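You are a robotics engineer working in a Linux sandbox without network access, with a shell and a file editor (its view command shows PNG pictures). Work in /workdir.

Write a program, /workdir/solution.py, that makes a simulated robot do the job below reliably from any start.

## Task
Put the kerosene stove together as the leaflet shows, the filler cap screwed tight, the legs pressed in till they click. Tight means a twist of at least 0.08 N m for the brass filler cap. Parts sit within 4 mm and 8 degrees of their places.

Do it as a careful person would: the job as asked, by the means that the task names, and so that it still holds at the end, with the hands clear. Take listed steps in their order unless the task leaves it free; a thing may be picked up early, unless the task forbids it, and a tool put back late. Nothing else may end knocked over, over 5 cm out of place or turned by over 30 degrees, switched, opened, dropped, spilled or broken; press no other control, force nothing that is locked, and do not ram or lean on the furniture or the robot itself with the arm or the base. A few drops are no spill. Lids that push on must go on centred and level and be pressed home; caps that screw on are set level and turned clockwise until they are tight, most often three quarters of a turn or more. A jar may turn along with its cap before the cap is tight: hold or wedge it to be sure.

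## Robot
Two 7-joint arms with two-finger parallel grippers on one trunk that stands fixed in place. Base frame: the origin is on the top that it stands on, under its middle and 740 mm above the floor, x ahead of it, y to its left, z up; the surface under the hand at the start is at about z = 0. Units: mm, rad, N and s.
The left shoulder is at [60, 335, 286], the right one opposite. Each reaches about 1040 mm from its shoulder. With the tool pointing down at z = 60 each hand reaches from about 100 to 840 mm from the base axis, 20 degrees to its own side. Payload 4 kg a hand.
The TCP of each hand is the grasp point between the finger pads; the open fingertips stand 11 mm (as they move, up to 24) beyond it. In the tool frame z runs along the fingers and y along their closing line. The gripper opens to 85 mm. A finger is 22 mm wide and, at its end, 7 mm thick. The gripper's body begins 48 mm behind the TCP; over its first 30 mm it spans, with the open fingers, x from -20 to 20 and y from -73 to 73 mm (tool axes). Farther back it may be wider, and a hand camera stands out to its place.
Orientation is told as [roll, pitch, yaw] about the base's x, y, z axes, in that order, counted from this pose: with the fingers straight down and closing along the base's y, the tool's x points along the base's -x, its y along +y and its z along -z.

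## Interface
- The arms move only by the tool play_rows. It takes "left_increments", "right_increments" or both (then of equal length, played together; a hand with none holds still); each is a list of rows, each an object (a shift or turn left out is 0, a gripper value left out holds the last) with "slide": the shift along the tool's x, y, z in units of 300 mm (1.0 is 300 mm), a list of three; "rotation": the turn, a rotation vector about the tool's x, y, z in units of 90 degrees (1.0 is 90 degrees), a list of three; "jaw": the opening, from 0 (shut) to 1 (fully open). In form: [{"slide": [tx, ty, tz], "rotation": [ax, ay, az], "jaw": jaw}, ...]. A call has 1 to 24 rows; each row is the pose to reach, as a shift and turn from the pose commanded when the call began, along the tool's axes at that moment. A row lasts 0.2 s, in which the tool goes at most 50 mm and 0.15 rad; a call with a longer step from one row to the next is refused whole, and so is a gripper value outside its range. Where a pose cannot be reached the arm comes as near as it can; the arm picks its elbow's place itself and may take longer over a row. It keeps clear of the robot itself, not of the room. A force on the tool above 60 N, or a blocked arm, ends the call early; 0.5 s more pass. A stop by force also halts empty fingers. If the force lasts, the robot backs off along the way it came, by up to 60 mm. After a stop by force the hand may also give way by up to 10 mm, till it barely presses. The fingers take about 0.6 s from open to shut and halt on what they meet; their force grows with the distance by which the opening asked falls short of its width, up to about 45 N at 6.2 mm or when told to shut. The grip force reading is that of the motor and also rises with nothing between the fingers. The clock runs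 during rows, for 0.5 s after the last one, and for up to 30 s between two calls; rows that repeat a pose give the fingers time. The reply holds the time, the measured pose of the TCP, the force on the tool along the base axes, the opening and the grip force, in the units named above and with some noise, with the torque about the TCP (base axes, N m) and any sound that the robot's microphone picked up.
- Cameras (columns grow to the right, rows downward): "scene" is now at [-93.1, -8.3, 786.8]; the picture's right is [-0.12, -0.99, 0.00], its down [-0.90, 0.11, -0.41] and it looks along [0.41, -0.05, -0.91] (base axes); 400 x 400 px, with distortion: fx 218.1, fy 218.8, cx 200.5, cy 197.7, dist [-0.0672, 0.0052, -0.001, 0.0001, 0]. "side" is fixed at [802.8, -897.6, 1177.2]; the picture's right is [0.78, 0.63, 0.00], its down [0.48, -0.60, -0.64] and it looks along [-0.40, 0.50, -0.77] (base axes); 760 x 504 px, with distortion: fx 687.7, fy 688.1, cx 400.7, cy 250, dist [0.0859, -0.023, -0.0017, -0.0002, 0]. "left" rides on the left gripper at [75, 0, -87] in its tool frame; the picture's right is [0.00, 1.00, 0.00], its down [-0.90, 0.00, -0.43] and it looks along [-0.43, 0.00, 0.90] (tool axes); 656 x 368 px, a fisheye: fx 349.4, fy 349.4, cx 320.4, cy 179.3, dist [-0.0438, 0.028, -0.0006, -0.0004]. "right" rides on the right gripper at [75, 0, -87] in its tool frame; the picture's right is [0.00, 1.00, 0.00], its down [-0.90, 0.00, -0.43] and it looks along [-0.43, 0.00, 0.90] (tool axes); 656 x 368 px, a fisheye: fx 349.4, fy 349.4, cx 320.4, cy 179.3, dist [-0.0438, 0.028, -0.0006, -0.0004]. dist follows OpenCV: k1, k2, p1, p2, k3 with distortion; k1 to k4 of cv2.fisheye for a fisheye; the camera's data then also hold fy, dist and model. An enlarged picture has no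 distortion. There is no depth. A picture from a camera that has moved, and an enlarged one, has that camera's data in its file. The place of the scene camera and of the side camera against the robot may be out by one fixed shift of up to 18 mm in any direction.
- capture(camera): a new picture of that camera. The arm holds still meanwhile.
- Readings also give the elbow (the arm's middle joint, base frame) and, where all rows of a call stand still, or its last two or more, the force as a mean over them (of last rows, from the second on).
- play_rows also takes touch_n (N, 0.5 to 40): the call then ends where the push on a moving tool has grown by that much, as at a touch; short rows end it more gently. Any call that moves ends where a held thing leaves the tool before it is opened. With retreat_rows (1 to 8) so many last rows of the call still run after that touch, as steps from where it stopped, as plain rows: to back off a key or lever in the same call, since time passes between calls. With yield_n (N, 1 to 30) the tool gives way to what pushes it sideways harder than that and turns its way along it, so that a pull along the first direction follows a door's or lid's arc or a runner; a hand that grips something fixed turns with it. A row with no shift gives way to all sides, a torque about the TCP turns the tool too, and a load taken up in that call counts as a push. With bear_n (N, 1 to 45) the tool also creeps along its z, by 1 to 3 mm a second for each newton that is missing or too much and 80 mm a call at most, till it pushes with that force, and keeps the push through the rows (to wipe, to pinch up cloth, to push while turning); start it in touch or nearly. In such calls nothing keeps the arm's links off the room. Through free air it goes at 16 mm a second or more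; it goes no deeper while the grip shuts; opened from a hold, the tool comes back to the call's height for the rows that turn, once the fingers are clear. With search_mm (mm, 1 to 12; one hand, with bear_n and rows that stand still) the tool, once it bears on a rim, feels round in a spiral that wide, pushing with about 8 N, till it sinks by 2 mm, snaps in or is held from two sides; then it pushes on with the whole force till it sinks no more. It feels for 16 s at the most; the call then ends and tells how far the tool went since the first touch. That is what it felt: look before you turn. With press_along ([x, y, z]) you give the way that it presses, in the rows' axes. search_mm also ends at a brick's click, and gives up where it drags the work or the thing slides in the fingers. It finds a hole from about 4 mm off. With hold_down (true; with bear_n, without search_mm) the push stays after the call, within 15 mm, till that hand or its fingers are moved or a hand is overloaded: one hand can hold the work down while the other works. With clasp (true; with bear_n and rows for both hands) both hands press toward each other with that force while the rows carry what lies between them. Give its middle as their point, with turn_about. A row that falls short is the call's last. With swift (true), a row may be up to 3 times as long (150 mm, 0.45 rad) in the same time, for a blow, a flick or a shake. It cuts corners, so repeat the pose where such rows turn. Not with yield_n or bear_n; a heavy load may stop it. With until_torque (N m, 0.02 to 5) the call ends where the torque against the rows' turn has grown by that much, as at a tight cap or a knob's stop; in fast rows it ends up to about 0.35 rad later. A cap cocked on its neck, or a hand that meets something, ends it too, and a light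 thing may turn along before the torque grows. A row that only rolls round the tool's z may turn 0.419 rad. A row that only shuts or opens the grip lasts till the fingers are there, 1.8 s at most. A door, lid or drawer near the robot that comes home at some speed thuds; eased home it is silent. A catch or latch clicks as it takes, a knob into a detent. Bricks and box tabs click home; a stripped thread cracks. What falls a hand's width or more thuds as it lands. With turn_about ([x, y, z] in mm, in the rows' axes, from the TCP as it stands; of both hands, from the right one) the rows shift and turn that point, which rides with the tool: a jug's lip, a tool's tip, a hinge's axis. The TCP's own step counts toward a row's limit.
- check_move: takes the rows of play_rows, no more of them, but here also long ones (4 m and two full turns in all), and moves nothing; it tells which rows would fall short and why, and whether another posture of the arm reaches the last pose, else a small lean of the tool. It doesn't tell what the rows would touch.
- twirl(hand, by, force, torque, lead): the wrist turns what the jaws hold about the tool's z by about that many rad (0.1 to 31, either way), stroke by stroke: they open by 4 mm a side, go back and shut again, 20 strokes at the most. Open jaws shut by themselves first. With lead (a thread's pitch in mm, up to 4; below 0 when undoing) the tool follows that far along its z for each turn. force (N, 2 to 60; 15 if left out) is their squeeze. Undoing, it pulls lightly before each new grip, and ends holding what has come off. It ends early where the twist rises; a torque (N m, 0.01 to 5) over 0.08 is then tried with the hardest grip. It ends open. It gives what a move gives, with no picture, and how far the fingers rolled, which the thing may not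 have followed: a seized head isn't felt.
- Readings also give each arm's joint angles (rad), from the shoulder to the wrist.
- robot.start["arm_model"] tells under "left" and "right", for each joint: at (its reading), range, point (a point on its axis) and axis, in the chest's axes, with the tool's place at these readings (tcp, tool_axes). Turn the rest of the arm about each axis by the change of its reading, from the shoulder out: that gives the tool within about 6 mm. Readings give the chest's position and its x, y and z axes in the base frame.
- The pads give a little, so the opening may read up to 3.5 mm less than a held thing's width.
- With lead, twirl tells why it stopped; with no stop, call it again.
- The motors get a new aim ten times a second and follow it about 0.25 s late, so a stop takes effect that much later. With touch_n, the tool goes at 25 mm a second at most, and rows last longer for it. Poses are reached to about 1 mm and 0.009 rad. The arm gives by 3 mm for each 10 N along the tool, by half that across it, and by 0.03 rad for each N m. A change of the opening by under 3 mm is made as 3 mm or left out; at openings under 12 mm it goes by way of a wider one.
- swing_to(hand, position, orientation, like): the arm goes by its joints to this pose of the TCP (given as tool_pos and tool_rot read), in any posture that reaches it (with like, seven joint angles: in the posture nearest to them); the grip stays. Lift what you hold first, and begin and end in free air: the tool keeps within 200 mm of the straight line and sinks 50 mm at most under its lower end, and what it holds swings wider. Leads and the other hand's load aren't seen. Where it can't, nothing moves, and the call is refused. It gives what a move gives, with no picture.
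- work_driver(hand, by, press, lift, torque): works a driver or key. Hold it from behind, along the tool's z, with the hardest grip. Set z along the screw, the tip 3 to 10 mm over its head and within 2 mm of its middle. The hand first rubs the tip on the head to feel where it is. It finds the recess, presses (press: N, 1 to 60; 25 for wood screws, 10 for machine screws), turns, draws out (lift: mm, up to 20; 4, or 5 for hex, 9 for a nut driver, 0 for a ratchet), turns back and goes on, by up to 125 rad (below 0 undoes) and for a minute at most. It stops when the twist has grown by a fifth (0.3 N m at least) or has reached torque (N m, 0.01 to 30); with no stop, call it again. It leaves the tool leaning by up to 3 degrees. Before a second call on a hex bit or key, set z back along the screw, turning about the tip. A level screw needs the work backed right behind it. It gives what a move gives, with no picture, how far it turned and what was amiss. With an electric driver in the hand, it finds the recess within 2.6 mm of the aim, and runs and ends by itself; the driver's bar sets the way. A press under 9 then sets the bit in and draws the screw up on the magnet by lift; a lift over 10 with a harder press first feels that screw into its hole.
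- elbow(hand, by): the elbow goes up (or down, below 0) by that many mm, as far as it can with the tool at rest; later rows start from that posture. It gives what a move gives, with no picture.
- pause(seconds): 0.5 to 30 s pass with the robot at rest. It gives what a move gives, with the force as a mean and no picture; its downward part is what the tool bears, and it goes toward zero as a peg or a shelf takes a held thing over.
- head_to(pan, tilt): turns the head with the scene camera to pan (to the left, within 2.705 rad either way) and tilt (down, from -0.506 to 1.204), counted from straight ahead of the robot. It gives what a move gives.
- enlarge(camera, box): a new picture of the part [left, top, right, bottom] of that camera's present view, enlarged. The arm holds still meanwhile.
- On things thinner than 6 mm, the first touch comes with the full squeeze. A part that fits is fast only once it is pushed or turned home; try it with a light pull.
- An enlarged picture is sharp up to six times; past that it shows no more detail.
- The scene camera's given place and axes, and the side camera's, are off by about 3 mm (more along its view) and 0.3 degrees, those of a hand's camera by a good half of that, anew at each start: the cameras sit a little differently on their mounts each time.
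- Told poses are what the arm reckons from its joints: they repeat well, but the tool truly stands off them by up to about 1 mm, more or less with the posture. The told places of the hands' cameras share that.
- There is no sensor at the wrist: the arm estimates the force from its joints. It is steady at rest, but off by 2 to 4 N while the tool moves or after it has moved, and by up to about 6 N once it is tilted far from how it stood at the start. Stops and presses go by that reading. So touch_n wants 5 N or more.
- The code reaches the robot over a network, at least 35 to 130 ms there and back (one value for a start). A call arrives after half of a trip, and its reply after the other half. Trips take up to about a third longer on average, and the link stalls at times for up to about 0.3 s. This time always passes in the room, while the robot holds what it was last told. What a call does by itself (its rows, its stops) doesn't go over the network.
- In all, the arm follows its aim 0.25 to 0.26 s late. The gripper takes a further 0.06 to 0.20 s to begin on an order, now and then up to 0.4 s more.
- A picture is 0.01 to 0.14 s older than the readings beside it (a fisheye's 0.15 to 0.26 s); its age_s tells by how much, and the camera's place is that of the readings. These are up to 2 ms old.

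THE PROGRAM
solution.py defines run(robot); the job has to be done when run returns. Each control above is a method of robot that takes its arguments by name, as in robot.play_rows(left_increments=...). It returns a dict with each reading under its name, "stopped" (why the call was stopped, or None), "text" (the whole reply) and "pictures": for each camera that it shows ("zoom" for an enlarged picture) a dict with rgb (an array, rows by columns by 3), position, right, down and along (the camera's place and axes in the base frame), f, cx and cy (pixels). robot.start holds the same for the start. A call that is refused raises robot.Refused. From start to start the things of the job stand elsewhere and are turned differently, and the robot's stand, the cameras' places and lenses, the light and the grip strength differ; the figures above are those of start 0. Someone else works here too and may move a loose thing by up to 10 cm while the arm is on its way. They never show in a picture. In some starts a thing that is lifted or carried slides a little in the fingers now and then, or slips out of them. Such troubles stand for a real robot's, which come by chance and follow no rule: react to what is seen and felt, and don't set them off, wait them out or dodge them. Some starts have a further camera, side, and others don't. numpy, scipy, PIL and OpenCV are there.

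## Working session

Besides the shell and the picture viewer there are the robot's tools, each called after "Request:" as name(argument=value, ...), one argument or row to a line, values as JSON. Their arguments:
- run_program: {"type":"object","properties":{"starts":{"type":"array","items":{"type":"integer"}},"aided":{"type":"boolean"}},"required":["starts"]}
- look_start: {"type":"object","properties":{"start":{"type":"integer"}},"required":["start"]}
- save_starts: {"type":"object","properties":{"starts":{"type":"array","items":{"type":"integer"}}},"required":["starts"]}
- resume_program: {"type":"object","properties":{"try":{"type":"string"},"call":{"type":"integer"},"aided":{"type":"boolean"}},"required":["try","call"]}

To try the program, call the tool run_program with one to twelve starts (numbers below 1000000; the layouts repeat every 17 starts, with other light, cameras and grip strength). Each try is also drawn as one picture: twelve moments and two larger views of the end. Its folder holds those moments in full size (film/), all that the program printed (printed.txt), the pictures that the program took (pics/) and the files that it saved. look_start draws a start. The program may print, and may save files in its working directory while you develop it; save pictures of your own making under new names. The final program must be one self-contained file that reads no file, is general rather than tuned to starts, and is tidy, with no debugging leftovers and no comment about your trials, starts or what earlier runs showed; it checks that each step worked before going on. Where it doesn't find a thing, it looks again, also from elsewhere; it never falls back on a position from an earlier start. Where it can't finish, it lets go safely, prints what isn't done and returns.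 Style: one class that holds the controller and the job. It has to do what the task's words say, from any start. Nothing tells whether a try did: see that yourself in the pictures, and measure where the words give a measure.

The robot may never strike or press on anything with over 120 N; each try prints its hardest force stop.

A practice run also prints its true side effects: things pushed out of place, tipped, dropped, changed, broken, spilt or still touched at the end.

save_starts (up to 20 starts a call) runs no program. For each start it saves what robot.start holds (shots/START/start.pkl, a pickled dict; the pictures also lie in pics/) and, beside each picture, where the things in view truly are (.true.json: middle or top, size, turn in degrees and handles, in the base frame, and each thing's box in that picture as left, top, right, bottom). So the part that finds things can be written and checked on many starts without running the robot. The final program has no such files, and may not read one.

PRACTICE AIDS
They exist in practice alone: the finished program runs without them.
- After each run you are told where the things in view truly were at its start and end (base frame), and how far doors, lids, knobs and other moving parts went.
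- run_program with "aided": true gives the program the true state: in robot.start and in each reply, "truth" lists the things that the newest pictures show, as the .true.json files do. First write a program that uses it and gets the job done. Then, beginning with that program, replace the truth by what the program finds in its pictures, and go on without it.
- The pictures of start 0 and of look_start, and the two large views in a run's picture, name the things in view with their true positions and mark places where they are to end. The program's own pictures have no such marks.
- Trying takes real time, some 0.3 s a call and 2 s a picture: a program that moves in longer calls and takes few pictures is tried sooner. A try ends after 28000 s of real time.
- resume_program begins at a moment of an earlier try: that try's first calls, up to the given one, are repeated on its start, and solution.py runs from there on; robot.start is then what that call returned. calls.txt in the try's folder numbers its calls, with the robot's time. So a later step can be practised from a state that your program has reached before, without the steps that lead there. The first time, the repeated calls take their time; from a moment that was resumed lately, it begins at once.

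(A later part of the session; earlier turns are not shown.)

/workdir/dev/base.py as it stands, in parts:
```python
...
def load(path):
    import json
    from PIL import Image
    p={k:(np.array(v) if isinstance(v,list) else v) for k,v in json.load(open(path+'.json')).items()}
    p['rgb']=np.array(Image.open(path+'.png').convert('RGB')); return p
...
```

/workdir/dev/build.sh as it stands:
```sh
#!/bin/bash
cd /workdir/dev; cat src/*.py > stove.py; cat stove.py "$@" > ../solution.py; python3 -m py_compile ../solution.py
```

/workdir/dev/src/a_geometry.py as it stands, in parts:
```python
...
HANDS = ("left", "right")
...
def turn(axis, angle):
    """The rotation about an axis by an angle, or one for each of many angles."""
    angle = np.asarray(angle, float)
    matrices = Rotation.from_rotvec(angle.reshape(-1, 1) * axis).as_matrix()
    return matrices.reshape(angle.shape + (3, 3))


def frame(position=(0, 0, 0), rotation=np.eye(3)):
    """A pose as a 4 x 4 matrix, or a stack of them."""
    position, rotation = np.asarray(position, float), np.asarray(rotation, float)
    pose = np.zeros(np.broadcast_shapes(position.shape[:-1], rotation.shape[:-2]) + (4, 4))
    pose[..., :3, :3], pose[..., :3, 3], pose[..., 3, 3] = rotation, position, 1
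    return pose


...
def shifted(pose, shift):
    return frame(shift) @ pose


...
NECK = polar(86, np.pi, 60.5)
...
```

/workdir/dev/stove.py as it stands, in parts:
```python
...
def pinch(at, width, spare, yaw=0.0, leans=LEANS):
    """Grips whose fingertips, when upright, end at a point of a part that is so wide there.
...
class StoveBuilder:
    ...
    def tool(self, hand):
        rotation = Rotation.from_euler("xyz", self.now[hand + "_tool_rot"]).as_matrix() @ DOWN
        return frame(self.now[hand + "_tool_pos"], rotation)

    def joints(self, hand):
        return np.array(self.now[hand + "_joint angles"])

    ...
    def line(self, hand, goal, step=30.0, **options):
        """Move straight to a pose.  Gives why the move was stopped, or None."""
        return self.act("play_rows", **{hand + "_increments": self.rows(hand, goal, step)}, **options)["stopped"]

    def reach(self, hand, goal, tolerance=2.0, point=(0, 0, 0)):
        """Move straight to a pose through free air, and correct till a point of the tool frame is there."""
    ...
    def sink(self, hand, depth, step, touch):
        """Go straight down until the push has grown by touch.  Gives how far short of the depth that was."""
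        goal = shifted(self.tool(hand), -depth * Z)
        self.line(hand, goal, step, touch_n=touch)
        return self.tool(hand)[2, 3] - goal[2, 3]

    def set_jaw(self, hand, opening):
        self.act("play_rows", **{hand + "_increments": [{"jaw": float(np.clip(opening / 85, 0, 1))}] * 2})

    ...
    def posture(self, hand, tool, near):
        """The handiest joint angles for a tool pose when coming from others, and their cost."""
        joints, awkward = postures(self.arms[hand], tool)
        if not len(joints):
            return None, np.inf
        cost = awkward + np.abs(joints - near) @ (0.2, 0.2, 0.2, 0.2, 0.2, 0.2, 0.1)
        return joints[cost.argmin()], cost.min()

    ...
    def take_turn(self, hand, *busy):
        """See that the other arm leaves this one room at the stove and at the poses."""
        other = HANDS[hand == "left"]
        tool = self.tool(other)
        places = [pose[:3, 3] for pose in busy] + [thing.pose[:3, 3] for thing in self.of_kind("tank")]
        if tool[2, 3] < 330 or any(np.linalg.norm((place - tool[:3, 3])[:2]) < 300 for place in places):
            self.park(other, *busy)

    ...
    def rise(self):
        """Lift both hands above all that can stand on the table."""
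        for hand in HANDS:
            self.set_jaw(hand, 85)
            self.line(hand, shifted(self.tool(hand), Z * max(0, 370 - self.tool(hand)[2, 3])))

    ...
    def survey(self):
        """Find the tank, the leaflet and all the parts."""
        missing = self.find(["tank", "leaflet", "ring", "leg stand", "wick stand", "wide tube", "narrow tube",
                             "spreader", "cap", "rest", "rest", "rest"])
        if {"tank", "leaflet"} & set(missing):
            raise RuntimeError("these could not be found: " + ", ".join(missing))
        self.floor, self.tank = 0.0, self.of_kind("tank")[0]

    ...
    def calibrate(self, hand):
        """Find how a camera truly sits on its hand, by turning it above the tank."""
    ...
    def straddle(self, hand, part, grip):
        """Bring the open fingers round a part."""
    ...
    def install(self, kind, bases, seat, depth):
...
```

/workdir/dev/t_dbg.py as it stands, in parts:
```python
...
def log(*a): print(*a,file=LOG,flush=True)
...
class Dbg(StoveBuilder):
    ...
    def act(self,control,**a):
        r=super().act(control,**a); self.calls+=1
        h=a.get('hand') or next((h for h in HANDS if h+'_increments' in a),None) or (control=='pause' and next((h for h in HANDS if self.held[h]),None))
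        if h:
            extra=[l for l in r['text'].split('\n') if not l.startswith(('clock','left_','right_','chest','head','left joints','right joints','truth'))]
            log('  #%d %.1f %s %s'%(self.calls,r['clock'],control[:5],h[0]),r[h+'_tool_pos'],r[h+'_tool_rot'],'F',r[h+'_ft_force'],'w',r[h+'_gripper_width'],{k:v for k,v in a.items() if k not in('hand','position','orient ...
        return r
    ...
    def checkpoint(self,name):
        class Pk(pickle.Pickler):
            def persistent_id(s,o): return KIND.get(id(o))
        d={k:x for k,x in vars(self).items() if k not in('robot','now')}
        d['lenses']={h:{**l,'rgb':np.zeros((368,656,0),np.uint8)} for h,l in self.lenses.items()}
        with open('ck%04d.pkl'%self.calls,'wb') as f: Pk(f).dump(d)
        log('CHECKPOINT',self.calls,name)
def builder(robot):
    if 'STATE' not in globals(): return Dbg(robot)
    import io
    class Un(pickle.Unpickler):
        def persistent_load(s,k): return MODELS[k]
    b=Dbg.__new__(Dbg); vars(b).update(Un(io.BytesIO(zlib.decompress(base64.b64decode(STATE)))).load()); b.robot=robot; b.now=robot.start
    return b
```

View /workdir/runs/016_start4/film.png

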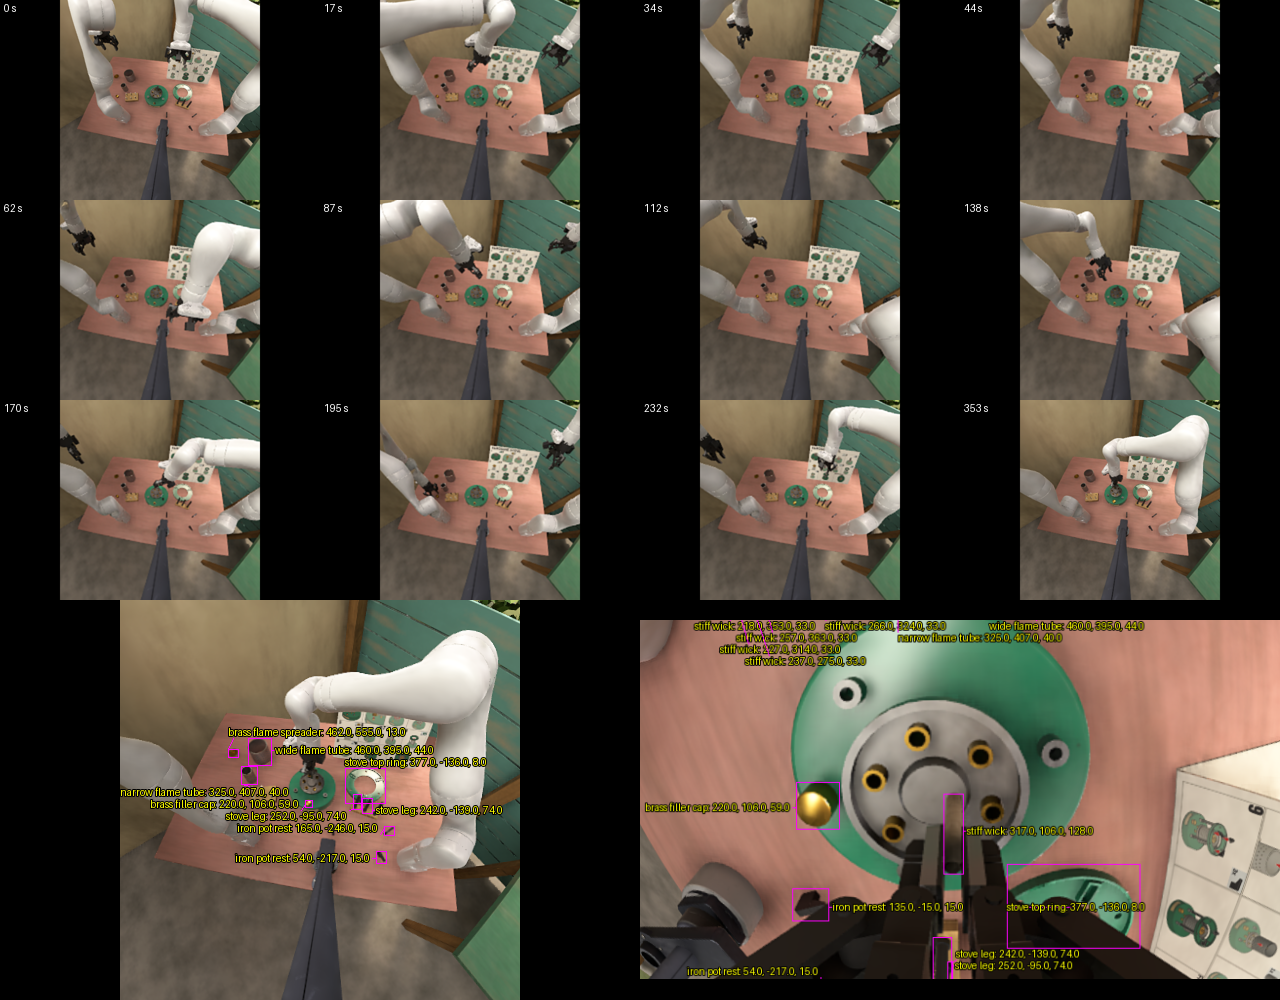

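```bash
cd /workdir/runs && awk '/PLAN rest/{c++} c==2' 016_start2/log.txt | cut -c1-330; echo; grep -n -A14 "PLAN leg" 016_start0/log.txt | tail -16 | cut -c1-250; tail -32 016_start0/log.txt | head -12 | cut -c1-250
```

```text
PLAN rest [ 234.57 -309.35    0.  ] ('left', np.float64(3.0), 0) 0.0s
  #455 781.6 swing r [137.3, -624.1, 392.5] [0.007, 0.007, -1.962] F [2.2, 0.2, 0.1] w 28.3  [-0.958, -0.035, 0.356, 1.618, 0.003, 1.559, 2.494] 
  #456 784.4 swing r [-6.8, -586.2, 391.1] [0.006, 0.0, -2.356] F [0.8, -0.3, 0.2] w 28.3  [-1.765, -0.12, 0.059, 1.702, 0.003, 1.56, 2.609] 
  #457 785.4 play_ l [229.8, 28.2, 251.4] [-0.005, -0.269, -3.112] F [-1.0, -1.7, -1.6] w 19.2   
  #458 787.9 swing l [274.8, -152.8, 259.2] [-0.058, -0.133, -2.958] F [0.2, -0.9, -0.2] w 19.2  [1.089, 0.63, 0.007, 1.134, -0.113, 1.473, -1.244] 
  #459 790.4 swing l [231.4, -310.8, 234.5] [-0.004, -0.002, -2.773] F [0.3, -1.0, 0.0] w 19.2  [1.316, 0.988, 0.038, 0.499, -0.033, 1.66, -1.665] 
  #460 791.5 play_ l [233.0, -310.6, 146.1] [-0.002, -0.002, -2.773] F [1.5, -0.1, 1.5] w 19.2   
  view 83 left zoom 3.0
  fit rest [83] s=0.47 at [ 227.   -313.14   -0.19] moved [ 2.21  0.02 -0.19] [ 0.    0.   -0.16]
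  #463 794.1 play_ l [234.5, -310.9, 62.3] [-0.006, -0.002, -2.773] F [0.3, -0.9, -0.8] w 19.2   
  view 84 left zoom 2.0
  fit rest [83, 84] s=0.41 at [ 227.75 -312.76    1.63] moved [0.75 0.38 1.82] [0.   0.   0.09]
  #466 796.2 play_ l [234.6, -309.9, 64.4] [-0.004, -0.002, -2.773] F [1.0, -1.1, -0.9] w 19.2   
  #467 798.2 play_ l [234.4, -310.1, 38.8] [-0.004, -0.002, -2.773] F [0.8, -0.3, 1.1] w 19.2 {'touch_n': 9}  
  #468 799.5 play_ l [234.4, -310.1, 39.0] [-0.006, -0.002, -2.773] F [1.0, -0.3, 1.0] w 8.8   
  #469 801.1 play_ l [235.0, -309.7, 84.4] [-0.004, -0.002, -2.773] F [0.8, -0.3, -1.3] w 8.8   
  #470 802.7 play_ l [234.6, -308.6, 174.1] [-0.006, 0.0, -2.773] F [0.7, -1.0, -0.1] w 8.8   
  #471 808.5 swing l [315.0, -10.8, 241.1] [-0.006, 0.007, 2.11] F [-0.2, -1.8, -0.4] w 8.8  [0.899, 0.335, -0.04, 1.67, 0.021, 1.127, 0.086] 
  #472 809.6 pause l [315.0, -10.9, 240.8] [-0.006, 0.007, 2.11] F [-0.2, -1.7, -0.7] w 8.8   
  view 85 left zoom 1.8
  fit rest [85] s=0.28 at [311.47  -5.3  203.98] moved [-0.2  -0.37  0.62] [0.37 0.23 0.  ]
  fit None [85] s=0.60 at [291.65  29.68 181.86] moved [ 0.27 -0.17 -3.75] [ 0.    0.   -0.01]
  #474 810.9 play_ l [326.7, -27.2, 240.7] [-0.005, 0.003, 2.11] F [-1.3, -1.0, -1.2] w 8.8   
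  #475 811.6 play_ l [325.7, -27.2, 230.2] [-0.005, 0.007, 2.11] F [1.0, -0.7, 0.0] w 8.8   
  #476 812.4 play_ l [326.8, -27.3, 230.2] [-0.005, 0.007, 2.11] F [0.6, -1.3, -0.3] w 8.8   
  #477 813.1 play_ l [326.7, -28.2, 229.9] [-0.005, 0.007, 2.11] F [0.9, -1.1, -0.7] w 8.8   
  #478 813.9 play_ l [325.8, -27.3, 230.0] [-0.005, 0.007, 2.11] F [1.3, 0.4, -0.2] w 8.8   
  #479 816.8 play_ l [326.4, -27.9, 221.6] [-0.005, 0.007, 2.11] F [-0.4, -2.2, 5.1] w 8.8 {'touch_n': 7}  
  #480 818.0 play_ l [326.4, -27.7, 221.6] [-0.005, 0.007, 2.11] F [0.8, -1.1, 0.1] w 8.8 {'touch_n': 7}  stopped in row 2 (left hand): the force on the tool changed by as much as was asked; the commanded pose now lies on the row's line, as far along as the tool got
  #481 819.2 play_ l [326.4, -27.7, 221.5] [-0.005, 0.007, 2.11] F [1.0, -1.2, -0.4] w 19.2   
  #482 820.5 play_ l [326.1, -27.4, 254.7] [-0.005, 0.009, 2.11] F [1.7, -1.1, -0.9] w 19.2   
RELEASED rest [328.24 -31.12 184.7 ] [ -0.1   -0.04 -59.01]
  view 86 left zoom 2.1
  fit rest [86] s=0.30 at [321.88 -21.59 186.39] moved [-0.96  0.53  1.71] [ 0.33  1.02 -0.  ]
TRUTH [('stove top ring', [292.0, 29.0, 184.0], -89.0, 0)] mine [322.84 -22.09 199.68]
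CHECKPOINT 485 rest done

--
451:PLAN leg [ 125.6  -196.81    6.  ] ('left', np.float64(1.0), 0) 0.3s
452-  #355 577.3 play_ l [368.9, -42.0, 212.6] [-0.002, 0.0, -3.138] F [-2.1, -0.8, -1.3] w 22.3   
453-  #356 578.1 play_ l [369.0, -41.9, 243.4] [0.0, 0.002, -3.138] F [-1.6, 0.0, 0.1] w 22.3   
454-  #357 582.2 swing l [125.3, -197.2, 242.4] [0.0, 0.0, -2.557] F [-1.8, -1.0, 0.4] w 22.3  [1.445, 0.576, 0.0, 1.274, 0.0, 1.292, -2.028] 
455-  view 72 left zoom 3.5
456-  fit leg [72] s=0.59 at [ 127.44 -196.64    5.46] moved [ 1.84  0.17 -0.54] [0. 0. 0.]
457-  #360 584.8 play_ l [128.1, -195.8, 173.4] [-0.002, 0.0, -2.557] F [-1.7, -2.2, 1.1] w 22.3   
458-  view 73 left zoom 2.7
459-  fit leg [72, 73] s=0.46 at [ 127.27 -196.89    5.36] moved [-0.17 -0.25 -0.1 ] [0. 0. 0.]
460-  #363 586.9 play_ l [126.8, -197.1, 174.2] [0.0, 0.0, -2.559] F [-1.4, -2.1, 0.2] w 22.3   
461-  #364 590.6 play_ l [126.8, -196.7, 113.9] [-0.002, 0.0, -2.559] F [0.0, -0.7, 1.1] w 22.3 {'touch_n': 9}  
462-  #365 592.0 play_ l [126.8, -196.8, 114.0] [-0.002, 0.0, -2.559] F [0.0, -0.9, 1.2] w 12.7   
463-  #366 593.5 play_ l [126.6, -197.0, 159.4] [-0.002, 0.0, -2.559] F [-0.9, -0.7, 0.1] w 7.1   
464-Traceback (most recent call last):
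465-  File "solution.py", line 1394, in run
CHECKPOINT 354 leg done
PLAN leg [ 125.6  -196.81    6.  ] ('left', np.float64(1.0), 0) 0.3s
  #355 577.3 play_ l [368.9, -42.0, 212.6] [-0.002, 0.0, -3.138] F [-2.1, -0.8, -1.3] w 22.3   
  #356 578.1 play_ l [369.0, -41.9, 243.4] [0.0, 0.002, -3.138] F [-1.6, 0.0, 0.1] w 22.3   
  #357 582.2 swing l [125.3, -197.2, 242.4] [0.0, 0.0, -2.557] F [-1.8, -1.0, 0.4] w 22.3  [1.445, 0.576, 0.0, 1.274, 0.0, 1.292, -2.028] 
  view 72 left zoom 3.5
  fit leg [72] s=0.59 at [ 127.44 -196.64    5.46] moved [ 1.84  0.17 -0.54] [0. 0. 0.]
  #360 584.8 play_ l [128.1, -195.8, 173.4] [-0.002, 0.0, -2.557] F [-1.7, -2.2, 1.1] w 22.3   
  view 73 left zoom 2.7
  fit leg [72, 73] s=0.46 at [ 127.27 -196.89    5.36] moved [-0.17 -0.25 -0.1 ] [0. 0. 0.]
  #363 586.9 play_ l [126.8, -197.1, 174.2] [0.0, 0.0, -2.559] F [-1.4, -2.1, 0.2] w 22.3   
  #364 590.6 play_ l [126.8, -196.7, 113.9] [-0.002, 0.0, -2.559] F [0.0, -0.7, 1.1] w 22.3 {'touch_n': 9}  
```

```bash
cd /workdir/runs/016_start2 && cat ../../dev/mont.py; ls o08*.jpg; python3 ../../dev/mont.py /tmp/m.png 3 500 o083.jpg o084.jpg o085.jpg o086.jpg o089.jpg o090.jpg
```

```text
import sys
from PIL import Image, ImageDraw
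def mont(files,out,cols=2,size=None):
    ims=[Image.open(f).convert('RGB') for f in files]
    if size: ims=[m.resize((size,int(size*m.size[1]/m.size[0])),Image.LANCZOS) for m in ims]
    w=max(m.size[0] for m in ims); h=max(m.size[1] for m in ims)
    W=Image.new('RGB',(w*cols,h*((len(ims)+cols-1)//cols)))
    for i,m in enumerate(ims):
        ImageDraw.Draw(m).text((3,3),'/'.join(files[i].split('/')[-3:]).replace('/pics','')[-34:],fill=(255,255,0))
        W.paste(m,((i%cols)*w,(i//cols)*h))
    W.save(out)
if __name__=='__main__':
    mont(sys.argv[4:],sys.argv[1],int(sys.argv[2]),int(sys.argv[3]) or None)
o080.jpg
o081.jpg
o082.jpg
o083.jpg
o084.jpg
o085.jpg
o086.jpg
o087.jpg
o088.jpg
o089.jpg
```

View /tmp/m.png

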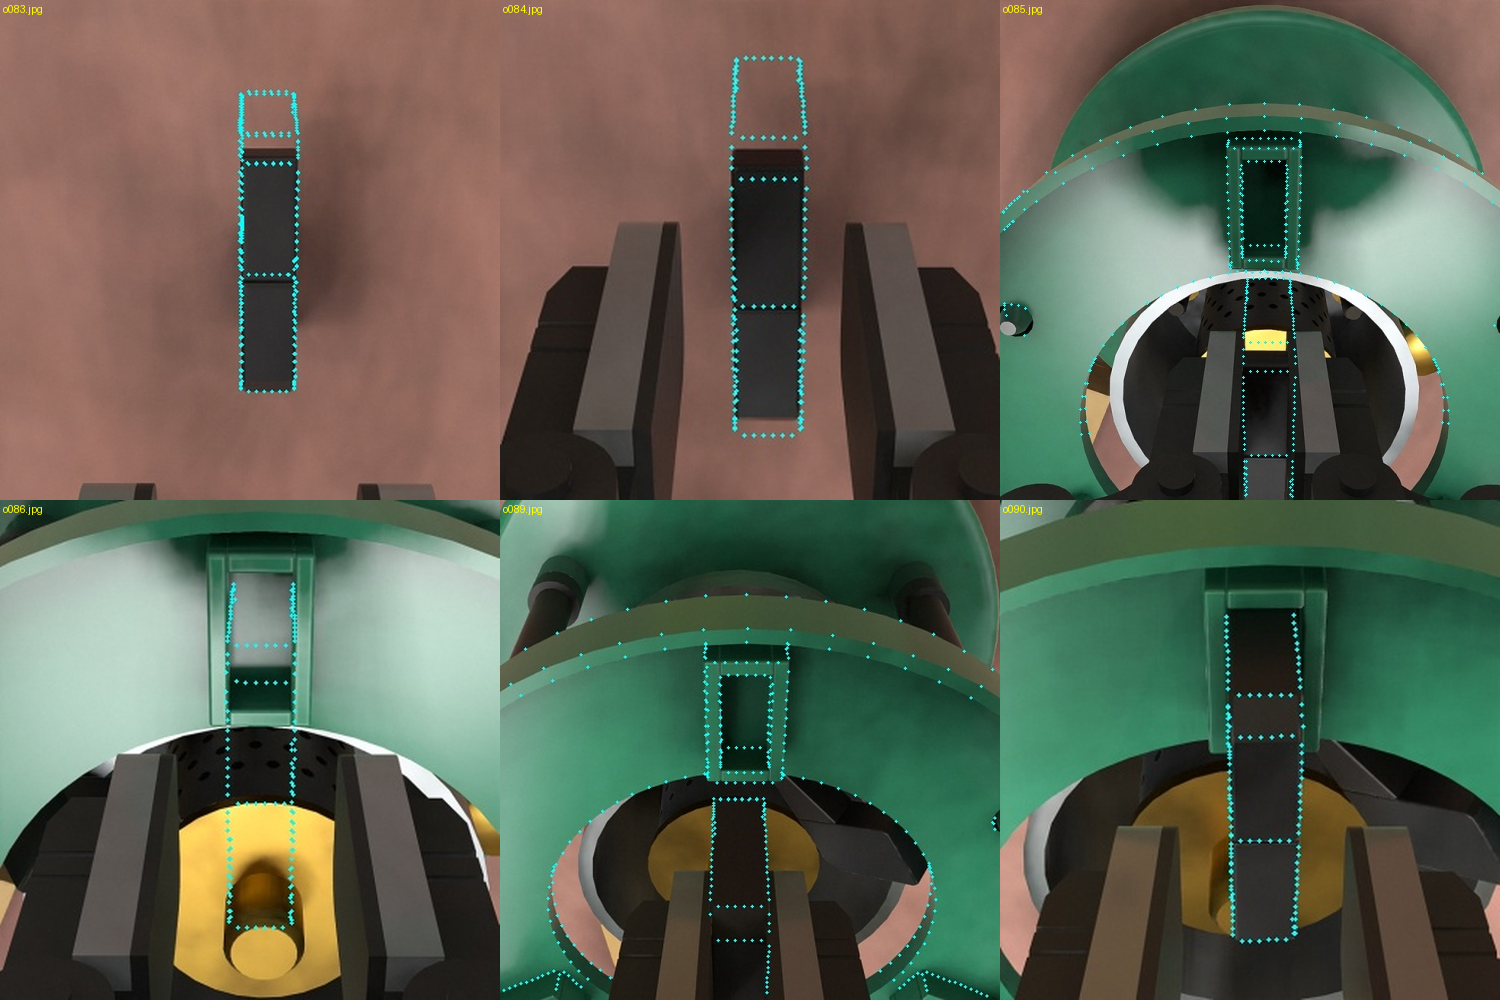

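```bash
cd /workdir/dev && python3 -c "
import pickle
s=pickle.load(open('/workdir/shots/0/start.pkl','rb'))
for h in ('left','right'): print(s['arm_model'][h]['range'], s['arm_model'][h]['axis'])
print([k for k in s])
"
cat > t_b.py <<'EOF'
def run(robot):
    b=builder(robot)
    try:
        b.rise(); b.survey()
        for h in HANDS: b.calibrate(h)
        b.checkpoint('calibrated')
        tank=b.tank
        cap=b.install("cap", [tank], tank.pose @ frame(NECK - 4.5 * Z), 4.5)
        grip=pinch((0, 0, 6), 26.8, 10)[0]
        best=None
        for hand in HANDS:
            for yaw in (0,np.pi):
                pose=frame(cap.pose[:3,3],tank.pose[:3,:3]@turn(Z,yaw))
                j,c=b.posture(hand,pose@grip.tool,b.joints(hand))
                if j is None: continue
                j2,c2=b.posture(hand,pose@grip.tool@frame(rotation=turn(Z,np.pi)),j)
                jm,c3=b.posture(hand,pose@grip.tool@frame(rotation=turn(Z,np.pi/2)),j)
                log(hand,yaw,j,c,j2,jm)
                if j2 is not None and jm is not None and abs(jm[6]-j[6])<2 and abs(j2[6]-jm[6])<2 and (best is None or c+c2<best[0]): best=(c+c2,hand,pose)
        _,hand,cap.pose=best
        b.take_turn(hand,cap.pose)
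        b.straddle(hand,cap,grip)
        def M(tag): log(tag,'M',b.now[hand+'_moment'],'F',b.now[hand+'_ft_force'],'grip',b.now[hand+'_grasp_force'],b.now[hand+'_joint angles'])
        def roll(a,n,lead=0,hold=0,**o):
            rows=[{'rotation':[0,0,a*k/n/(np.pi/2)],'slide':[0,0,lead*a*k/n/2/np.pi/300]} for k in range(1,n+1)]
            return b.act('play_rows',**{hand+'_increments':rows+rows[-1:]*hold},**o)['stopped']
        def T():
            r=robot.capture(camera=hand); b.calls+=1
            log('TRUTH',[(t['name'],t['centre'],t['yaw'],t['tilt']) for t in r.get('truth',[]) if 'cap' in t['name'] or 'tank' in t['name']])
        for stroke in range(7):
            start=b.tool(hand)
            b.set_jaw(hand,0); M('shut')
            st=roll(np.pi,24,3.0,until_torque=0.05); M('turned'); T()
            if st: break
            b.set_jaw(hand,36.8)
            z=b.tool(hand)[2,3]
            b.line(hand,shifted(b.tool(hand),32*Z))
            roll(-np.pi,8)
            b.reach(hand,shifted(start,(z+32-start[2,3])*Z),0.7)
            b.sink(hand,b.tool(hand)[2,3]-z,4.0,9)
        for k in range(14):
            roll(0.04,1,0,2); M('step')
            if k%3==2: T()
        b.set_jaw(hand,31.5); M('open')
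        b.line(hand,shifted(b.tool(hand),60*Z)); T()
    except Exception: log(traceback.format_exc())
    log('END cpu',time.process_time())
EOF
./build.sh t_dbg.py t_b.py
```

```text
[[-3.05433, 3.05433], [-2.19911, 2.19911], [-3.05433, 3.05433], [0.03491, 2.53073], [-3.05433, 3.05433], [-2.04204, 2.04204], [-3.05433, 3.05433]] [[0.0, 0.0, -1.0], [0.0245, 0.9997, 0.0], [0.6798, -0.0166, 0.7332], [0.6258, 0.5344, -0.5681], [0.6309, -0.7751, -0.0341], [0.7756, 0.6313, 0.0012], [0.001, 0.0006, -1.0]]
[[-3.05433, 3.05433], [-2.19911, 2.19911], [-3.05433, 3.05433], [0.03491, 2.53073], [-3.05433, 3.05433], [-2.04204, 2.04204], [-3.05433, 3.05433]] [[0.0, 0.0, 1.0], [-0.4686, 0.8834, 0.0], [-0.3471, -0.1841, -0.9196], [0.5039, 0.7904, -0.3484], [-0.7837, 0.5879, 0.2002], [0.6001, 0.7999, -0.0001], [0.0004, -0.0001, 1.0]]
['stopped', 'text', 'clock', 'left_tool_pos', 'left_tool_rot', 'left_ft_force', 'left_moment', 'left_gripper_width', 'left_grasp_force', 'left_joint angles', 'left_elbow', 'right_tool_pos', 'right_tool_rot', 'right_ft_force', 'right_moment', 'right_gripper_width', 'right_grasp_force', 'right_joint angles', 'right_elbow', 'chest position', 'chest axes', 'head pan, tilt', 'pictures', 'arm_model']
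```

Request:
run_program(
  starts=[4,7,9],
  aided=true,
)

```text
start 4: the program ran to its end; ended at 260 s after 150 calls; force stops 0; side effects: none; picture: runs/017_start4/film.png
truly, at the start (base frame, mm): stiff wick middle [219.0, 353.0, 33.0], turned -76.0 degrees; stiff wick middle [257.0, 363.0, 33.0], turned -76.0 degrees; stiff wick middle [228.0, 314.0, 33.0], turned -76.0 degrees; stiff wick middle [267.0, 324.0, 33.0], turned -76.0 degrees; stiff wick middle [238.0, 276.0, 33.0], turned -76.0 degrees; stiff wick middle [277.0, 285.0, 33.0], turned -76.0 degrees; narrow flame tube middle [325.0, 407.0, 40.0], turned 103.0 degrees; brass flame spreader middle [462.0, 555.0, 13.0], turned 23.0 degrees; wide flame tube middle [460.0, 395.0, 44.0], turned 53.0 degrees; stove top ring middle [377.0, -136.0, 8.0], turned -90.0 degrees; iron pot rest middle [135.0, -15.0, 15.0], turned -173.0 degrees; iron pot rest middle [54.0, -217.0, 15.0], turned 32.0 degrees; iron pot rest middle [165.0, -246.0, 15.0], turned 132.0 degrees; brass filler cap middle [239.0, 463.0, 9.0], turned -159.0 degrees; stove leg middle [252.0, -95.0, 74.0], turned -103.0 degrees; stove leg middle [242.0, -139.0, 74.0], turned -103.0 degrees
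truly, at the end (base frame, mm): stiff wick middle [219.0, 353.0, 33.0], turned -76.0 degrees; stiff wick middle [257.0, 363.0, 33.0], turned -76.0 degrees; stiff wick middle [228.0, 314.0, 33.0], turned -76.0 degrees; stiff wick middle [267.0, 324.0, 33.0], turned -76.0 degrees; stiff wick middle [238.0, 276.0, 33.0], turned -76.0 degrees; stiff wick middle [277.0, 285.0, 33.0], turned -76.0 degrees; narrow flame tube middle [325.0, 407.0, 40.0], turned 103.0 degrees; brass flame spreader middle [462.0, 555.0, 13.0], turned 23.0 degrees; wide flame tube middle [460.0, 395.0, 44.0], turned 53.0 degrees; stove top ring middle [377.0, -136.0, 8.0], turned -90.0 degrees; iron pot rest middle [135.0, -15.0, 15.0], turned -173.0 degrees; iron pot rest middle [54.0, -217.0, 15.0], turned 32.0 degrees; iron pot rest middle [165.0, -246.0, 15.0], turned 132.0 degrees; brass filler cap middle [206.0, 99.0, 65.0], turned 81.0 degrees; stove leg middle [252.0, -95.0, 74.0], turned -103.0 degrees; stove leg middle [242.0, -139.0, 74.0], turned -103.0 degrees

start 7: the program ran to its end; ended at 197 s after 120 calls; force stops 0; side effects: none; picture: runs/017_start7/film.png
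truly, at the start (base frame, mm): stiff wick middle [352.0, 198.0, 33.0], turned -92.0 degrees; stiff wick middle [392.0, 197.0, 33.0], turned -92.0 degrees; stiff wick middle [351.0, 158.0, 33.0], turned -92.0 degrees; stiff wick middle [391.0, 157.0, 33.0], turned -92.0 degrees; stiff wick middle [349.0, 118.0, 33.0], turned -92.0 degrees; stiff wick middle [389.0, 117.0, 33.0], turned -92.0 degrees; narrow flame tube middle [524.0, 45.0, 40.0], turned 115.0 degrees; brass flame spreader middle [212.0, 415.0, 13.0], turned 4.0 degrees; wide flame tube middle [524.0, 216.0, 44.0], turned 144.0 degrees; stove top ring middle [377.0, -278.0, 8.0], turned -90.0 degrees; iron pot rest middle [130.0, -139.0, 15.0], turned 108.0 degrees; iron pot rest middle [306.0, -504.0, 15.0], turned 9.0 degrees; iron pot rest middle [225.0, -414.0, 15.0], turned 156.0 degrees; brass filler cap middle [93.0, 85.0, 9.0], turned -23.0 degrees; stove leg middle [161.0, -229.0, 74.0], turned -57.0 degrees; stove leg middle [186.0, -266.0, 74.0], turned -57.0 degrees
truly, at the end (base frame, mm): stiff wick middle [352.0, 198.0, 33.0], turned -92.0 degrees; stiff wick middle [392.0, 197.0, 33.0], turned -92.0 degrees; stiff wick middle [351.0, 158.0, 33.0], turned -92.0 degrees; stiff wick middle [391.0, 157.0, 33.0], turned -92.0 degrees; stiff wick middle [349.0, 118.0, 33.0], turned -92.0 degrees; stiff wick middle [389.0, 117.0, 33.0], turned -92.0 degrees; narrow flame tube middle [524.0, 45.0, 40.0], turned 115.0 degrees; brass flame spreader middle [212.0, 415.0, 13.0], turned 4.0 degrees; wide flame tube middle [524.0, 216.0, 44.0], turned 144.0 degrees; stove top ring middle [377.0, -278.0, 8.0], turned -90.0 degrees; iron pot rest middle [130.0, -139.0, 15.0], turned 108.0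 degrees; iron pot rest middle [306.0, -504.0, 15.0], turned 9.0 degrees; iron pot rest middle [225.0, -414.0, 15.0], turned 156.0 degrees; brass filler cap middle [206.0, -43.0, 65.0], turned -87.0 degrees; stove leg middle [161.0, -229.0, 74.0], turned -57.0 degrees; stove leg middle [186.0, -266.0, 74.0], turned -57.0 degrees

start 9: the program ran to its end; ended at 225 s after 137 calls; force stops 0; side effects: none; picture: runs/017_start9/film.png
truly, at the start (base frame, mm): stiff wick middle [280.0, 306.0, 33.0], turned -110.0 degrees; stiff wick middle [317.0, 292.0, 33.0], turned -110.0 degrees; stiff wick middle [266.0, 269.0, 33.0], turned -110.0 degrees; stiff wick middle [303.0, 255.0, 33.0], turned -110.0 degrees; stiff wick middle [252.0, 231.0, 33.0], turned -110.0 degrees; stiff wick middle [289.0, 217.0, 33.0], turned -110.0 degrees; narrow flame tube middle [318.0, 422.0, 40.0], turned 163.0 degrees; brass flame spreader middle [451.0, 390.0, 13.0], turned 71.0 degrees; wide flame tube middle [533.0, 204.0, 44.0], turned -140.0 degrees; stove top ring middle [377.0, -207.0, 8.0], turned -90.0 degrees; iron pot rest middle [155.0, -222.0, 15.0], turned 145.0 degrees; iron pot rest middle [145.0, -86.0, 15.0], turned 112.0 degrees; iron pot rest middle [228.0, -440.0, 15.0], turned -134.0 degrees; brass filler cap middle [140.0, 359.0, 9.0], turned -18.0 degrees; stove leg middle [235.0, -143.0, 74.0], turned -89.0 degrees; stove leg middle [235.0, -188.0, 74.0], turned -89.0 degrees
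truly, at the end (base frame, mm): stiff wick middle [280.0, 306.0, 33.0], turned -110.0 degrees; stiff wick middle [317.0, 292.0, 33.0], turned -110.0 degrees; stiff wick middle [266.0, 269.0, 33.0], turned -110.0 degrees; stiff wick middle [303.0, 255.0, 33.0], turned -110.0 degrees; stiff wick middle [252.0, 231.0, 33.0], turned -110.0 degrees; stiff wick middle [289.0, 217.0, 33.0], turned -110.0 degrees; narrow flame tube middle [318.0, 422.0, 40.0], turned 163.0 degrees; brass flame spreader middle [451.0, 390.0, 13.0], turned 71.0 degrees; wide flame tube middle [533.0, 204.0, 44.0], turned -140.0 degrees; stove top ring middle [377.0, -207.0, 8.0], turned -90.0 degrees; iron pot rest middle [155.0, -222.0, 15.0], turned 145.0 degrees; iron pot rest middle [145.0, -86.0, 15.0], turned 112.0 degrees; iron pot rest middle [228.0, -440.0, 15.0], turned -134.0 degrees; brass filler cap middle [206.0, 29.0, 65.0], turned 107.0 degrees; stove leg middle [235.0, -143.0, 74.0], turned -89.0 degrees; stove leg middle [235.0, -188.0, 74.0], turned -89.0 degrees
```

```bash
cd /workdir/runs && for s in 4 7 9; do echo == $s; awk '/CHECKPOINT.*cap done/{c=1} c' 017_start$s/log.txt | grep -E '^(shut|turned|step|open|TRUTH|END|.*Error)|until_torque' | cut -c1-250 | sed 's/ \[[-0-9., ]*\]$//' | head -24; done
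```

```text
== 4
shut M [0.19, -0.25, 0.22] F [-1.1, -1.5, -1.1] grip 43.7
  #128 241.4 play_ r [204.8, 99.3, 84.6] [0.002, 0.003, -0.614] F [-0.4, 0.1, -0.6] w 26.5 {'until_torque': 0.05}  stopped in row 7 (right hand): the torque grew by the amount asked; the commanded pose is now the measured one
turned M [0.09, 0.05, 0.18] F [-0.4, 0.1, -0.6] grip 43.3
TRUTH [('brass filler cap', [206.0, 99.0, 65.0], 114.0, 0)]
step M [0.0, -0.16, 0.14] F [-1.1, -0.2, -0.2] grip 43.7
step M [0.09, -0.28, 0.11] F [-1.0, 0.1, 0.4] grip 44.1
step M [-0.04, 0.17, -0.05] F [-0.2, 0.2, 0.3] grip 43.3
TRUTH [('brass filler cap', [206.0, 99.0, 65.0], 107.0, 0)]
step M [0.04, -0.22, 0.03] F [-0.6, -0.3, -0.5] grip 44.0
step M [-0.01, -0.02, 0.33] F [0.0, -0.3, -1.3] grip 43.5
step M [0.2, -0.1, 0.13] F [-0.2, -0.9, -1.8] grip 43.3
TRUTH [('brass filler cap', [206.0, 99.0, 65.0], 100.0, 0)]
step M [0.08, -0.11, 0.21] F [-1.0, -1.0, -2.2] grip 44.3
step M [0.16, -0.07, 0.18] F [-0.3, -0.8, -1.6] grip 44.3
step M [0.09, -0.01, 0.32] F [0.5, -0.9, -1.2] grip 43.7
TRUTH [('brass filler cap', [206.0, 99.0, 65.0], 93.0, 0)]
step M [0.09, 0.07, 0.38] F [0.4, 0.4, -0.2] grip 44.2
step M [-0.1, 0.12, 0.22] F [0.7, 0.9, -1.0] grip 43.5
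step M [0.07, -0.02, 0.13] F [2.0, 0.5, -1.2] grip 43.5
TRUTH [('brass filler cap', [206.0, 99.0, 65.0], 86.0, 0)]
step M [0.09, -0.18, 0.35] F [2.0, -0.7, -1.0] grip 43.6
step M [0.21, -0.21, 0.0] F [1.4, -0.6, -0.3] grip 43.6
open M [0.16, -0.14, 0.01] F [-1.2, -1.2, -1.2] grip 0.0
TRUTH [('brass filler cap', [206.0, 99.0, 65.0], 81.0, 0)]
== 7
shut M [-0.11, 0.11, 0.13] F [-0.1, 2.5, 2.3] grip 29.1
  #98 177.8 play_ l [205.4, -42.9, 85.0] [-0.005, -0.002, 3.077] F [-1.1, 0.7, 1.3] w 26.9 {'until_torque': 0.05}  stopped in row 2 (left hand): the torque grew by the amount asked; the commanded pose is now the measured one
turned M [-0.23, -0.05, 0.22] F [-1.1, 0.7, 1.3] grip 28.9
TRUTH [('brass filler cap', [206.0, -43.0, 65.0], -55.0, 0)]
step M [-0.29, -0.07, 0.18] F [-1.3, 0.2, 0.1] grip 28.7
step M [-0.35, -0.09, 0.09] F [-1.0, 0.4, -0.4] grip 28.7
step M [-0.28, 0.16, 0.13] F [-0.6, -0.2, 0.8] grip 29.4
TRUTH [('brass filler cap', [206.0, -43.0, 65.0], -61.0, 0)]
step M [-0.32, -0.06, 0.11] F [-0.7, -0.5, 0.4] grip 28.5
step M [-0.18, 0.03, 0.16] F [-0.5, -0.3, 0.1] grip 29.0
step M [-0.1, 0.26, -0.02] F [0.0, -0.1, 0.6] grip 28.7
TRUTH [('brass filler cap', [206.0, -43.0, 65.0], -68.0, 0)]
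step M [-0.28, 0.33, 0.13] F [-0.1, -0.6, 0.5] grip 29.2
step M [-0.37, 0.08, 0.18] F [-0.5, 0.1, 0.7] grip 28.9
step M [-0.2, -0.09, 0.22] F [-1.1, -1.2, 0.3] grip 28.7
TRUTH [('brass filler cap', [206.0, -43.0, 65.0], -75.0, 0)]
step M [-0.26, -0.06, 0.11] F [-1.5, -0.5, 0.2] grip 28.9
step M [-0.37, -0.03, 0.04] F [-0.9, 0.6, -0.1] grip 28.9
step M [-0.08, 0.19, 0.08] F [0.2, -0.1, 1.5] grip 28.9
TRUTH [('brass filler cap', [206.0, -43.0, 65.0], -82.0, 0)]
step M [-0.44, -0.02, 0.23] F [-0.8, 0.0, 1.2] grip 28.6
step M [-0.27, -0.09, 0.3] F [-0.1, 0.3, 1.2] grip 28.4
open M [-0.17, -0.09, 0.19] F [-0.5, -0.1, 0.8] grip 0.1
TRUTH [('brass filler cap', [206.0, -43.0, 65.0], -87.0, 0)]
== 9
shut M [0.17, -0.14, -0.2] F [1.0, 1.4, 0.2] grip 38.9
  #115 205.8 play_ r [205.1, 28.8, 85.2] [0.0, 0.004, -0.028] F [-0.9, -0.6, 1.0] w 26.9 {'until_torque': 0.05}  stopped in row 2 (right hand): the torque grew by the amount asked; the commanded pose is now the measured one
turned M [0.22, -0.15, -0.11] F [-0.9, -0.6, 1.0] grip 39.3
TRUTH [('brass filler cap', [206.0, 29.0, 65.0], 139.0, 0)]
step M [0.23, -0.14, -0.2] F [-0.8, -0.7, 0.4] grip 39.2
step M [0.18, -0.06, -0.29] F [-0.8, -0.6, 0.5] grip 38.9
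step M [0.29, -0.2, -0.24] F [-0.8, -0.5, 0.7] grip 39.1
TRUTH [('brass filler cap', [206.0, 29.0, 65.0], 132.0, 0)]
step M [0.23, -0.19, -0.16] F [-1.1, -0.4, 0.9] grip 39.3
step M [0.15, -0.32, -0.18] F [-0.5, -0.5, 0.7] grip 38.5
step M [0.14, -0.16, -0.22] F [-0.8, 0.1, 0.3] grip 39.2
TRUTH [('brass filler cap', [206.0, 29.0, 65.0], 126.0, 0)]
step M [0.23, -0.18, -0.02] F [-0.8, -0.1, 0.3] grip 38.5
step M [0.52, -0.1, -0.28] F [-0.7, -0.3, 0.3] grip 38.6
step M [0.26, -0.09, -0.02] F [-0.8, -1.1, 0.6] grip 39.2
TRUTH [('brass filler cap', [206.0, 29.0, 65.0], 118.0, 0)]
step M [0.35, -0.1, 0.01] F [0.0, -1.5, 0.8] grip 38.7
step M [0.34, -0.19, -0.15] F [-0.6, -1.5, 0.5] grip 38.7
step M [0.28, -0.06, -0.14] F [-0.4, -1.8, 0.5] grip 39.1
TRUTH [('brass filler cap', [206.0, 29.0, 65.0], 112.0, 0)]
step M [0.39, -0.2, -0.17] F [-0.5, -1.7, 1.4] grip 39.0
step M [0.32, -0.1, -0.12] F [-0.2, -1.8, 1.0] grip 38.7
open M [0.33, -0.24, -0.16] F [-0.4, -1.8, 1.1] grip 0.1
TRUTH [('brass filler cap', [206.0, 29.0, 65.0], 107.0, 0)]
```

```bash
cd /workdir/dev && python3 - <<'EOF'
s=open('t_b.py').read()
a=s.index("        for stroke in range(7):"); b=s.index("    except Exception")
s=s[:a]+'''        def A(tag,n=10):
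            ms=[]
            for _ in range(n):
                r=b.robot.pause(seconds=0.5); b.calls+=1; ms.append(r[hand+'_moment'])
            log(tag,'Mz %.3f sd %.3f'%(np.mean(ms,0)[2],np.std(ms,0)[2]),r[hand+'_ft_force'],r[hand+'_tool_pos'],r[hand+'_tool_rot'])
        def TT():
            r=robot.capture(camera=hand); b.calls+=1
            ts=[(t['name'],t['centre'],t['yaw'],t['tilt']) for t in r.get('truth',[]) if 'cap' in t['name'] or 'tank' in t['name']]
            log('TRUTH',ts); return ts
        done=False; moved=0
        for stroke in range(6):
            start=b.tool(hand)
            b.set_jaw(hand,0); A('shut')
            if stroke<3:
                roll(np.pi,12,3.0); A('turned'); TT()
            else:
                for k in range(16):
                    last=TT()
                    roll(np.pi/16,2,3.0); A('step')
                    if any('tank' in t[0] for t in last) or b.now['stopped'] or 'heard' in b.now['text']: moved+=1
                    if moved>=2: done=True; break
                if done: break
            b.set_jaw(hand,36.8)
            z=b.tool(hand)[2,3]
            b.line(hand,shifted(b.tool(hand),32*Z))
            roll(-np.pi,8)
            b.reach(hand,shifted(start,(z+32-start[2,3])*Z),0.7)
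            b.sink(hand,b.tool(hand)[2,3]-z,4.0,9)
        b.set_jaw(hand,31.5); A('open')
        b.line(hand,shifted(b.tool(hand),60*Z)); TT()
'''+s[b:]
open('t_b.py','w').write(s)
EOF
./build.sh t_dbg.py t_b.py
```

```text
(no output)
```

Request:
run_program(
  starts=[7,9],
  aided=true,
)

```text
start 7: the program ran to its end; ended at 905 s after 814 calls; force stops 0; side effects: none; picture: runs/018_start7/film.png
truly, at the start (base frame, mm): stiff wick middle [352.0, 198.0, 33.0], turned -92.0 degrees; stiff wick middle [392.0, 197.0, 33.0], turned -92.0 degrees; stiff wick middle [351.0, 158.0, 33.0], turned -92.0 degrees; stiff wick middle [391.0, 157.0, 33.0], turned -92.0 degrees; stiff wick middle [349.0, 118.0, 33.0], turned -92.0 degrees; stiff wick middle [389.0, 117.0, 33.0], turned -92.0 degrees; narrow flame tube middle [524.0, 45.0, 40.0], turned 115.0 degrees; brass flame spreader middle [212.0, 415.0, 13.0], turned 4.0 degrees; wide flame tube middle [524.0, 216.0, 44.0], turned 144.0 degrees; stove top ring middle [377.0, -278.0, 8.0], turned -90.0 degrees; iron pot rest middle [130.0, -139.0, 15.0], turned 108.0 degrees; iron pot rest middle [306.0, -504.0, 15.0], turned 9.0 degrees; iron pot rest middle [225.0, -414.0, 15.0], turned 156.0 degrees; brass filler cap middle [93.0, 85.0, 9.0], turned -23.0 degrees; stove leg middle [161.0, -229.0, 74.0], turned -57.0 degrees; stove leg middle [186.0, -266.0, 74.0], turned -57.0 degrees
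truly, at the end (base frame, mm): stiff wick middle [352.0, 198.0, 33.0], turned -92.0 degrees; stiff wick middle [392.0, 197.0, 33.0], turned -92.0 degrees; stiff wick middle [351.0, 158.0, 33.0], turned -92.0 degrees; stiff wick middle [391.0, 157.0, 33.0], turned -92.0 degrees; stiff wick middle [349.0, 118.0, 33.0], turned -92.0 degrees; stiff wick middle [389.0, 117.0, 33.0], turned -92.0 degrees; narrow flame tube middle [524.0, 45.0, 40.0], turned 115.0 degrees; brass flame spreader middle [212.0, 415.0, 13.0], turned 4.0 degrees; wide flame tube middle [524.0, 216.0, 44.0], turned 144.0 degrees; stove top ring middle [377.0, -278.0, 8.0], turned -90.0 degrees; iron pot rest middle [130.0, -139.0, 15.0], turned 108.0 degrees; iron pot rest middle [306.0, -504.0, 15.0], turned 9.0 degrees; iron pot rest middle [225.0, -414.0, 15.0], turned 156.0 degrees; brass filler cap middle [206.0, -42.0, 59.0], turned -23.0 degrees; stove leg middle [161.0, -229.0, 74.0], turned -57.0 degrees; stove leg middle [186.0, -266.0, 74.0], turned -57.0 degrees

start 9: the program ran to its end; ended at 936 s after 837 calls; force stops 0; side effects: none; picture: runs/018_start9/film.png
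truly, at the start (base frame, mm): stiff wick middle [280.0, 306.0, 33.0], turned -110.0 degrees; stiff wick middle [317.0, 292.0, 33.0], turned -110.0 degrees; stiff wick middle [266.0, 269.0, 33.0], turned -110.0 degrees; stiff wick middle [303.0, 255.0, 33.0], turned -110.0 degrees; stiff wick middle [252.0, 231.0, 33.0], turned -110.0 degrees; stiff wick middle [289.0, 217.0, 33.0], turned -110.0 degrees; narrow flame tube middle [318.0, 422.0, 40.0], turned 163.0 degrees; brass flame spreader middle [451.0, 390.0, 13.0], turned 71.0 degrees; wide flame tube middle [533.0, 204.0, 44.0], turned -140.0 degrees; stove top ring middle [377.0, -207.0, 8.0], turned -90.0 degrees; iron pot rest middle [155.0, -222.0, 15.0], turned 145.0 degrees; iron pot rest middle [145.0, -86.0, 15.0], turned 112.0 degrees; iron pot rest middle [228.0, -440.0, 15.0], turned -134.0 degrees; brass filler cap middle [140.0, 359.0, 9.0], turned -18.0 degrees; stove leg middle [235.0, -143.0, 74.0], turned -89.0 degrees; stove leg middle [235.0, -188.0, 74.0], turned -89.0 degrees
truly, at the end (base frame, mm): stiff wick middle [280.0, 306.0, 33.0], turned -110.0 degrees; stiff wick middle [317.0, 292.0, 33.0], turned -110.0 degrees; stiff wick middle [266.0, 269.0, 33.0], turned -110.0 degrees; stiff wick middle [303.0, 255.0, 33.0], turned -110.0 degrees; stiff wick middle [252.0, 231.0, 33.0], turned -110.0 degrees; stiff wick middle [289.0, 217.0, 33.0], turned -110.0 degrees; narrow flame tube middle [318.0, 422.0, 40.0], turned 163.0 degrees; brass flame spreader middle [451.0, 390.0, 13.0], turned 71.0 degrees; wide flame tube middle [533.0, 204.0, 44.0], turned -140.0 degrees; stove top ring middle [377.0, -207.0, 8.0], turned -90.0 degrees; iron pot rest middle [155.0, -222.0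, 15.0], turned 145.0 degrees; iron pot rest middle [145.0, -86.0, 15.0], turned 112.0 degrees; iron pot rest middle [228.0, -440.0, 15.0], turned -134.0 degrees; brass filler cap middle [205.0, 27.0, 59.0], turned 148.0 degrees; stove leg middle [235.0, -143.0, 74.0], turned -89.0 degrees; stove leg middle [235.0, -188.0, 74.0], turned -89.0 degrees
```

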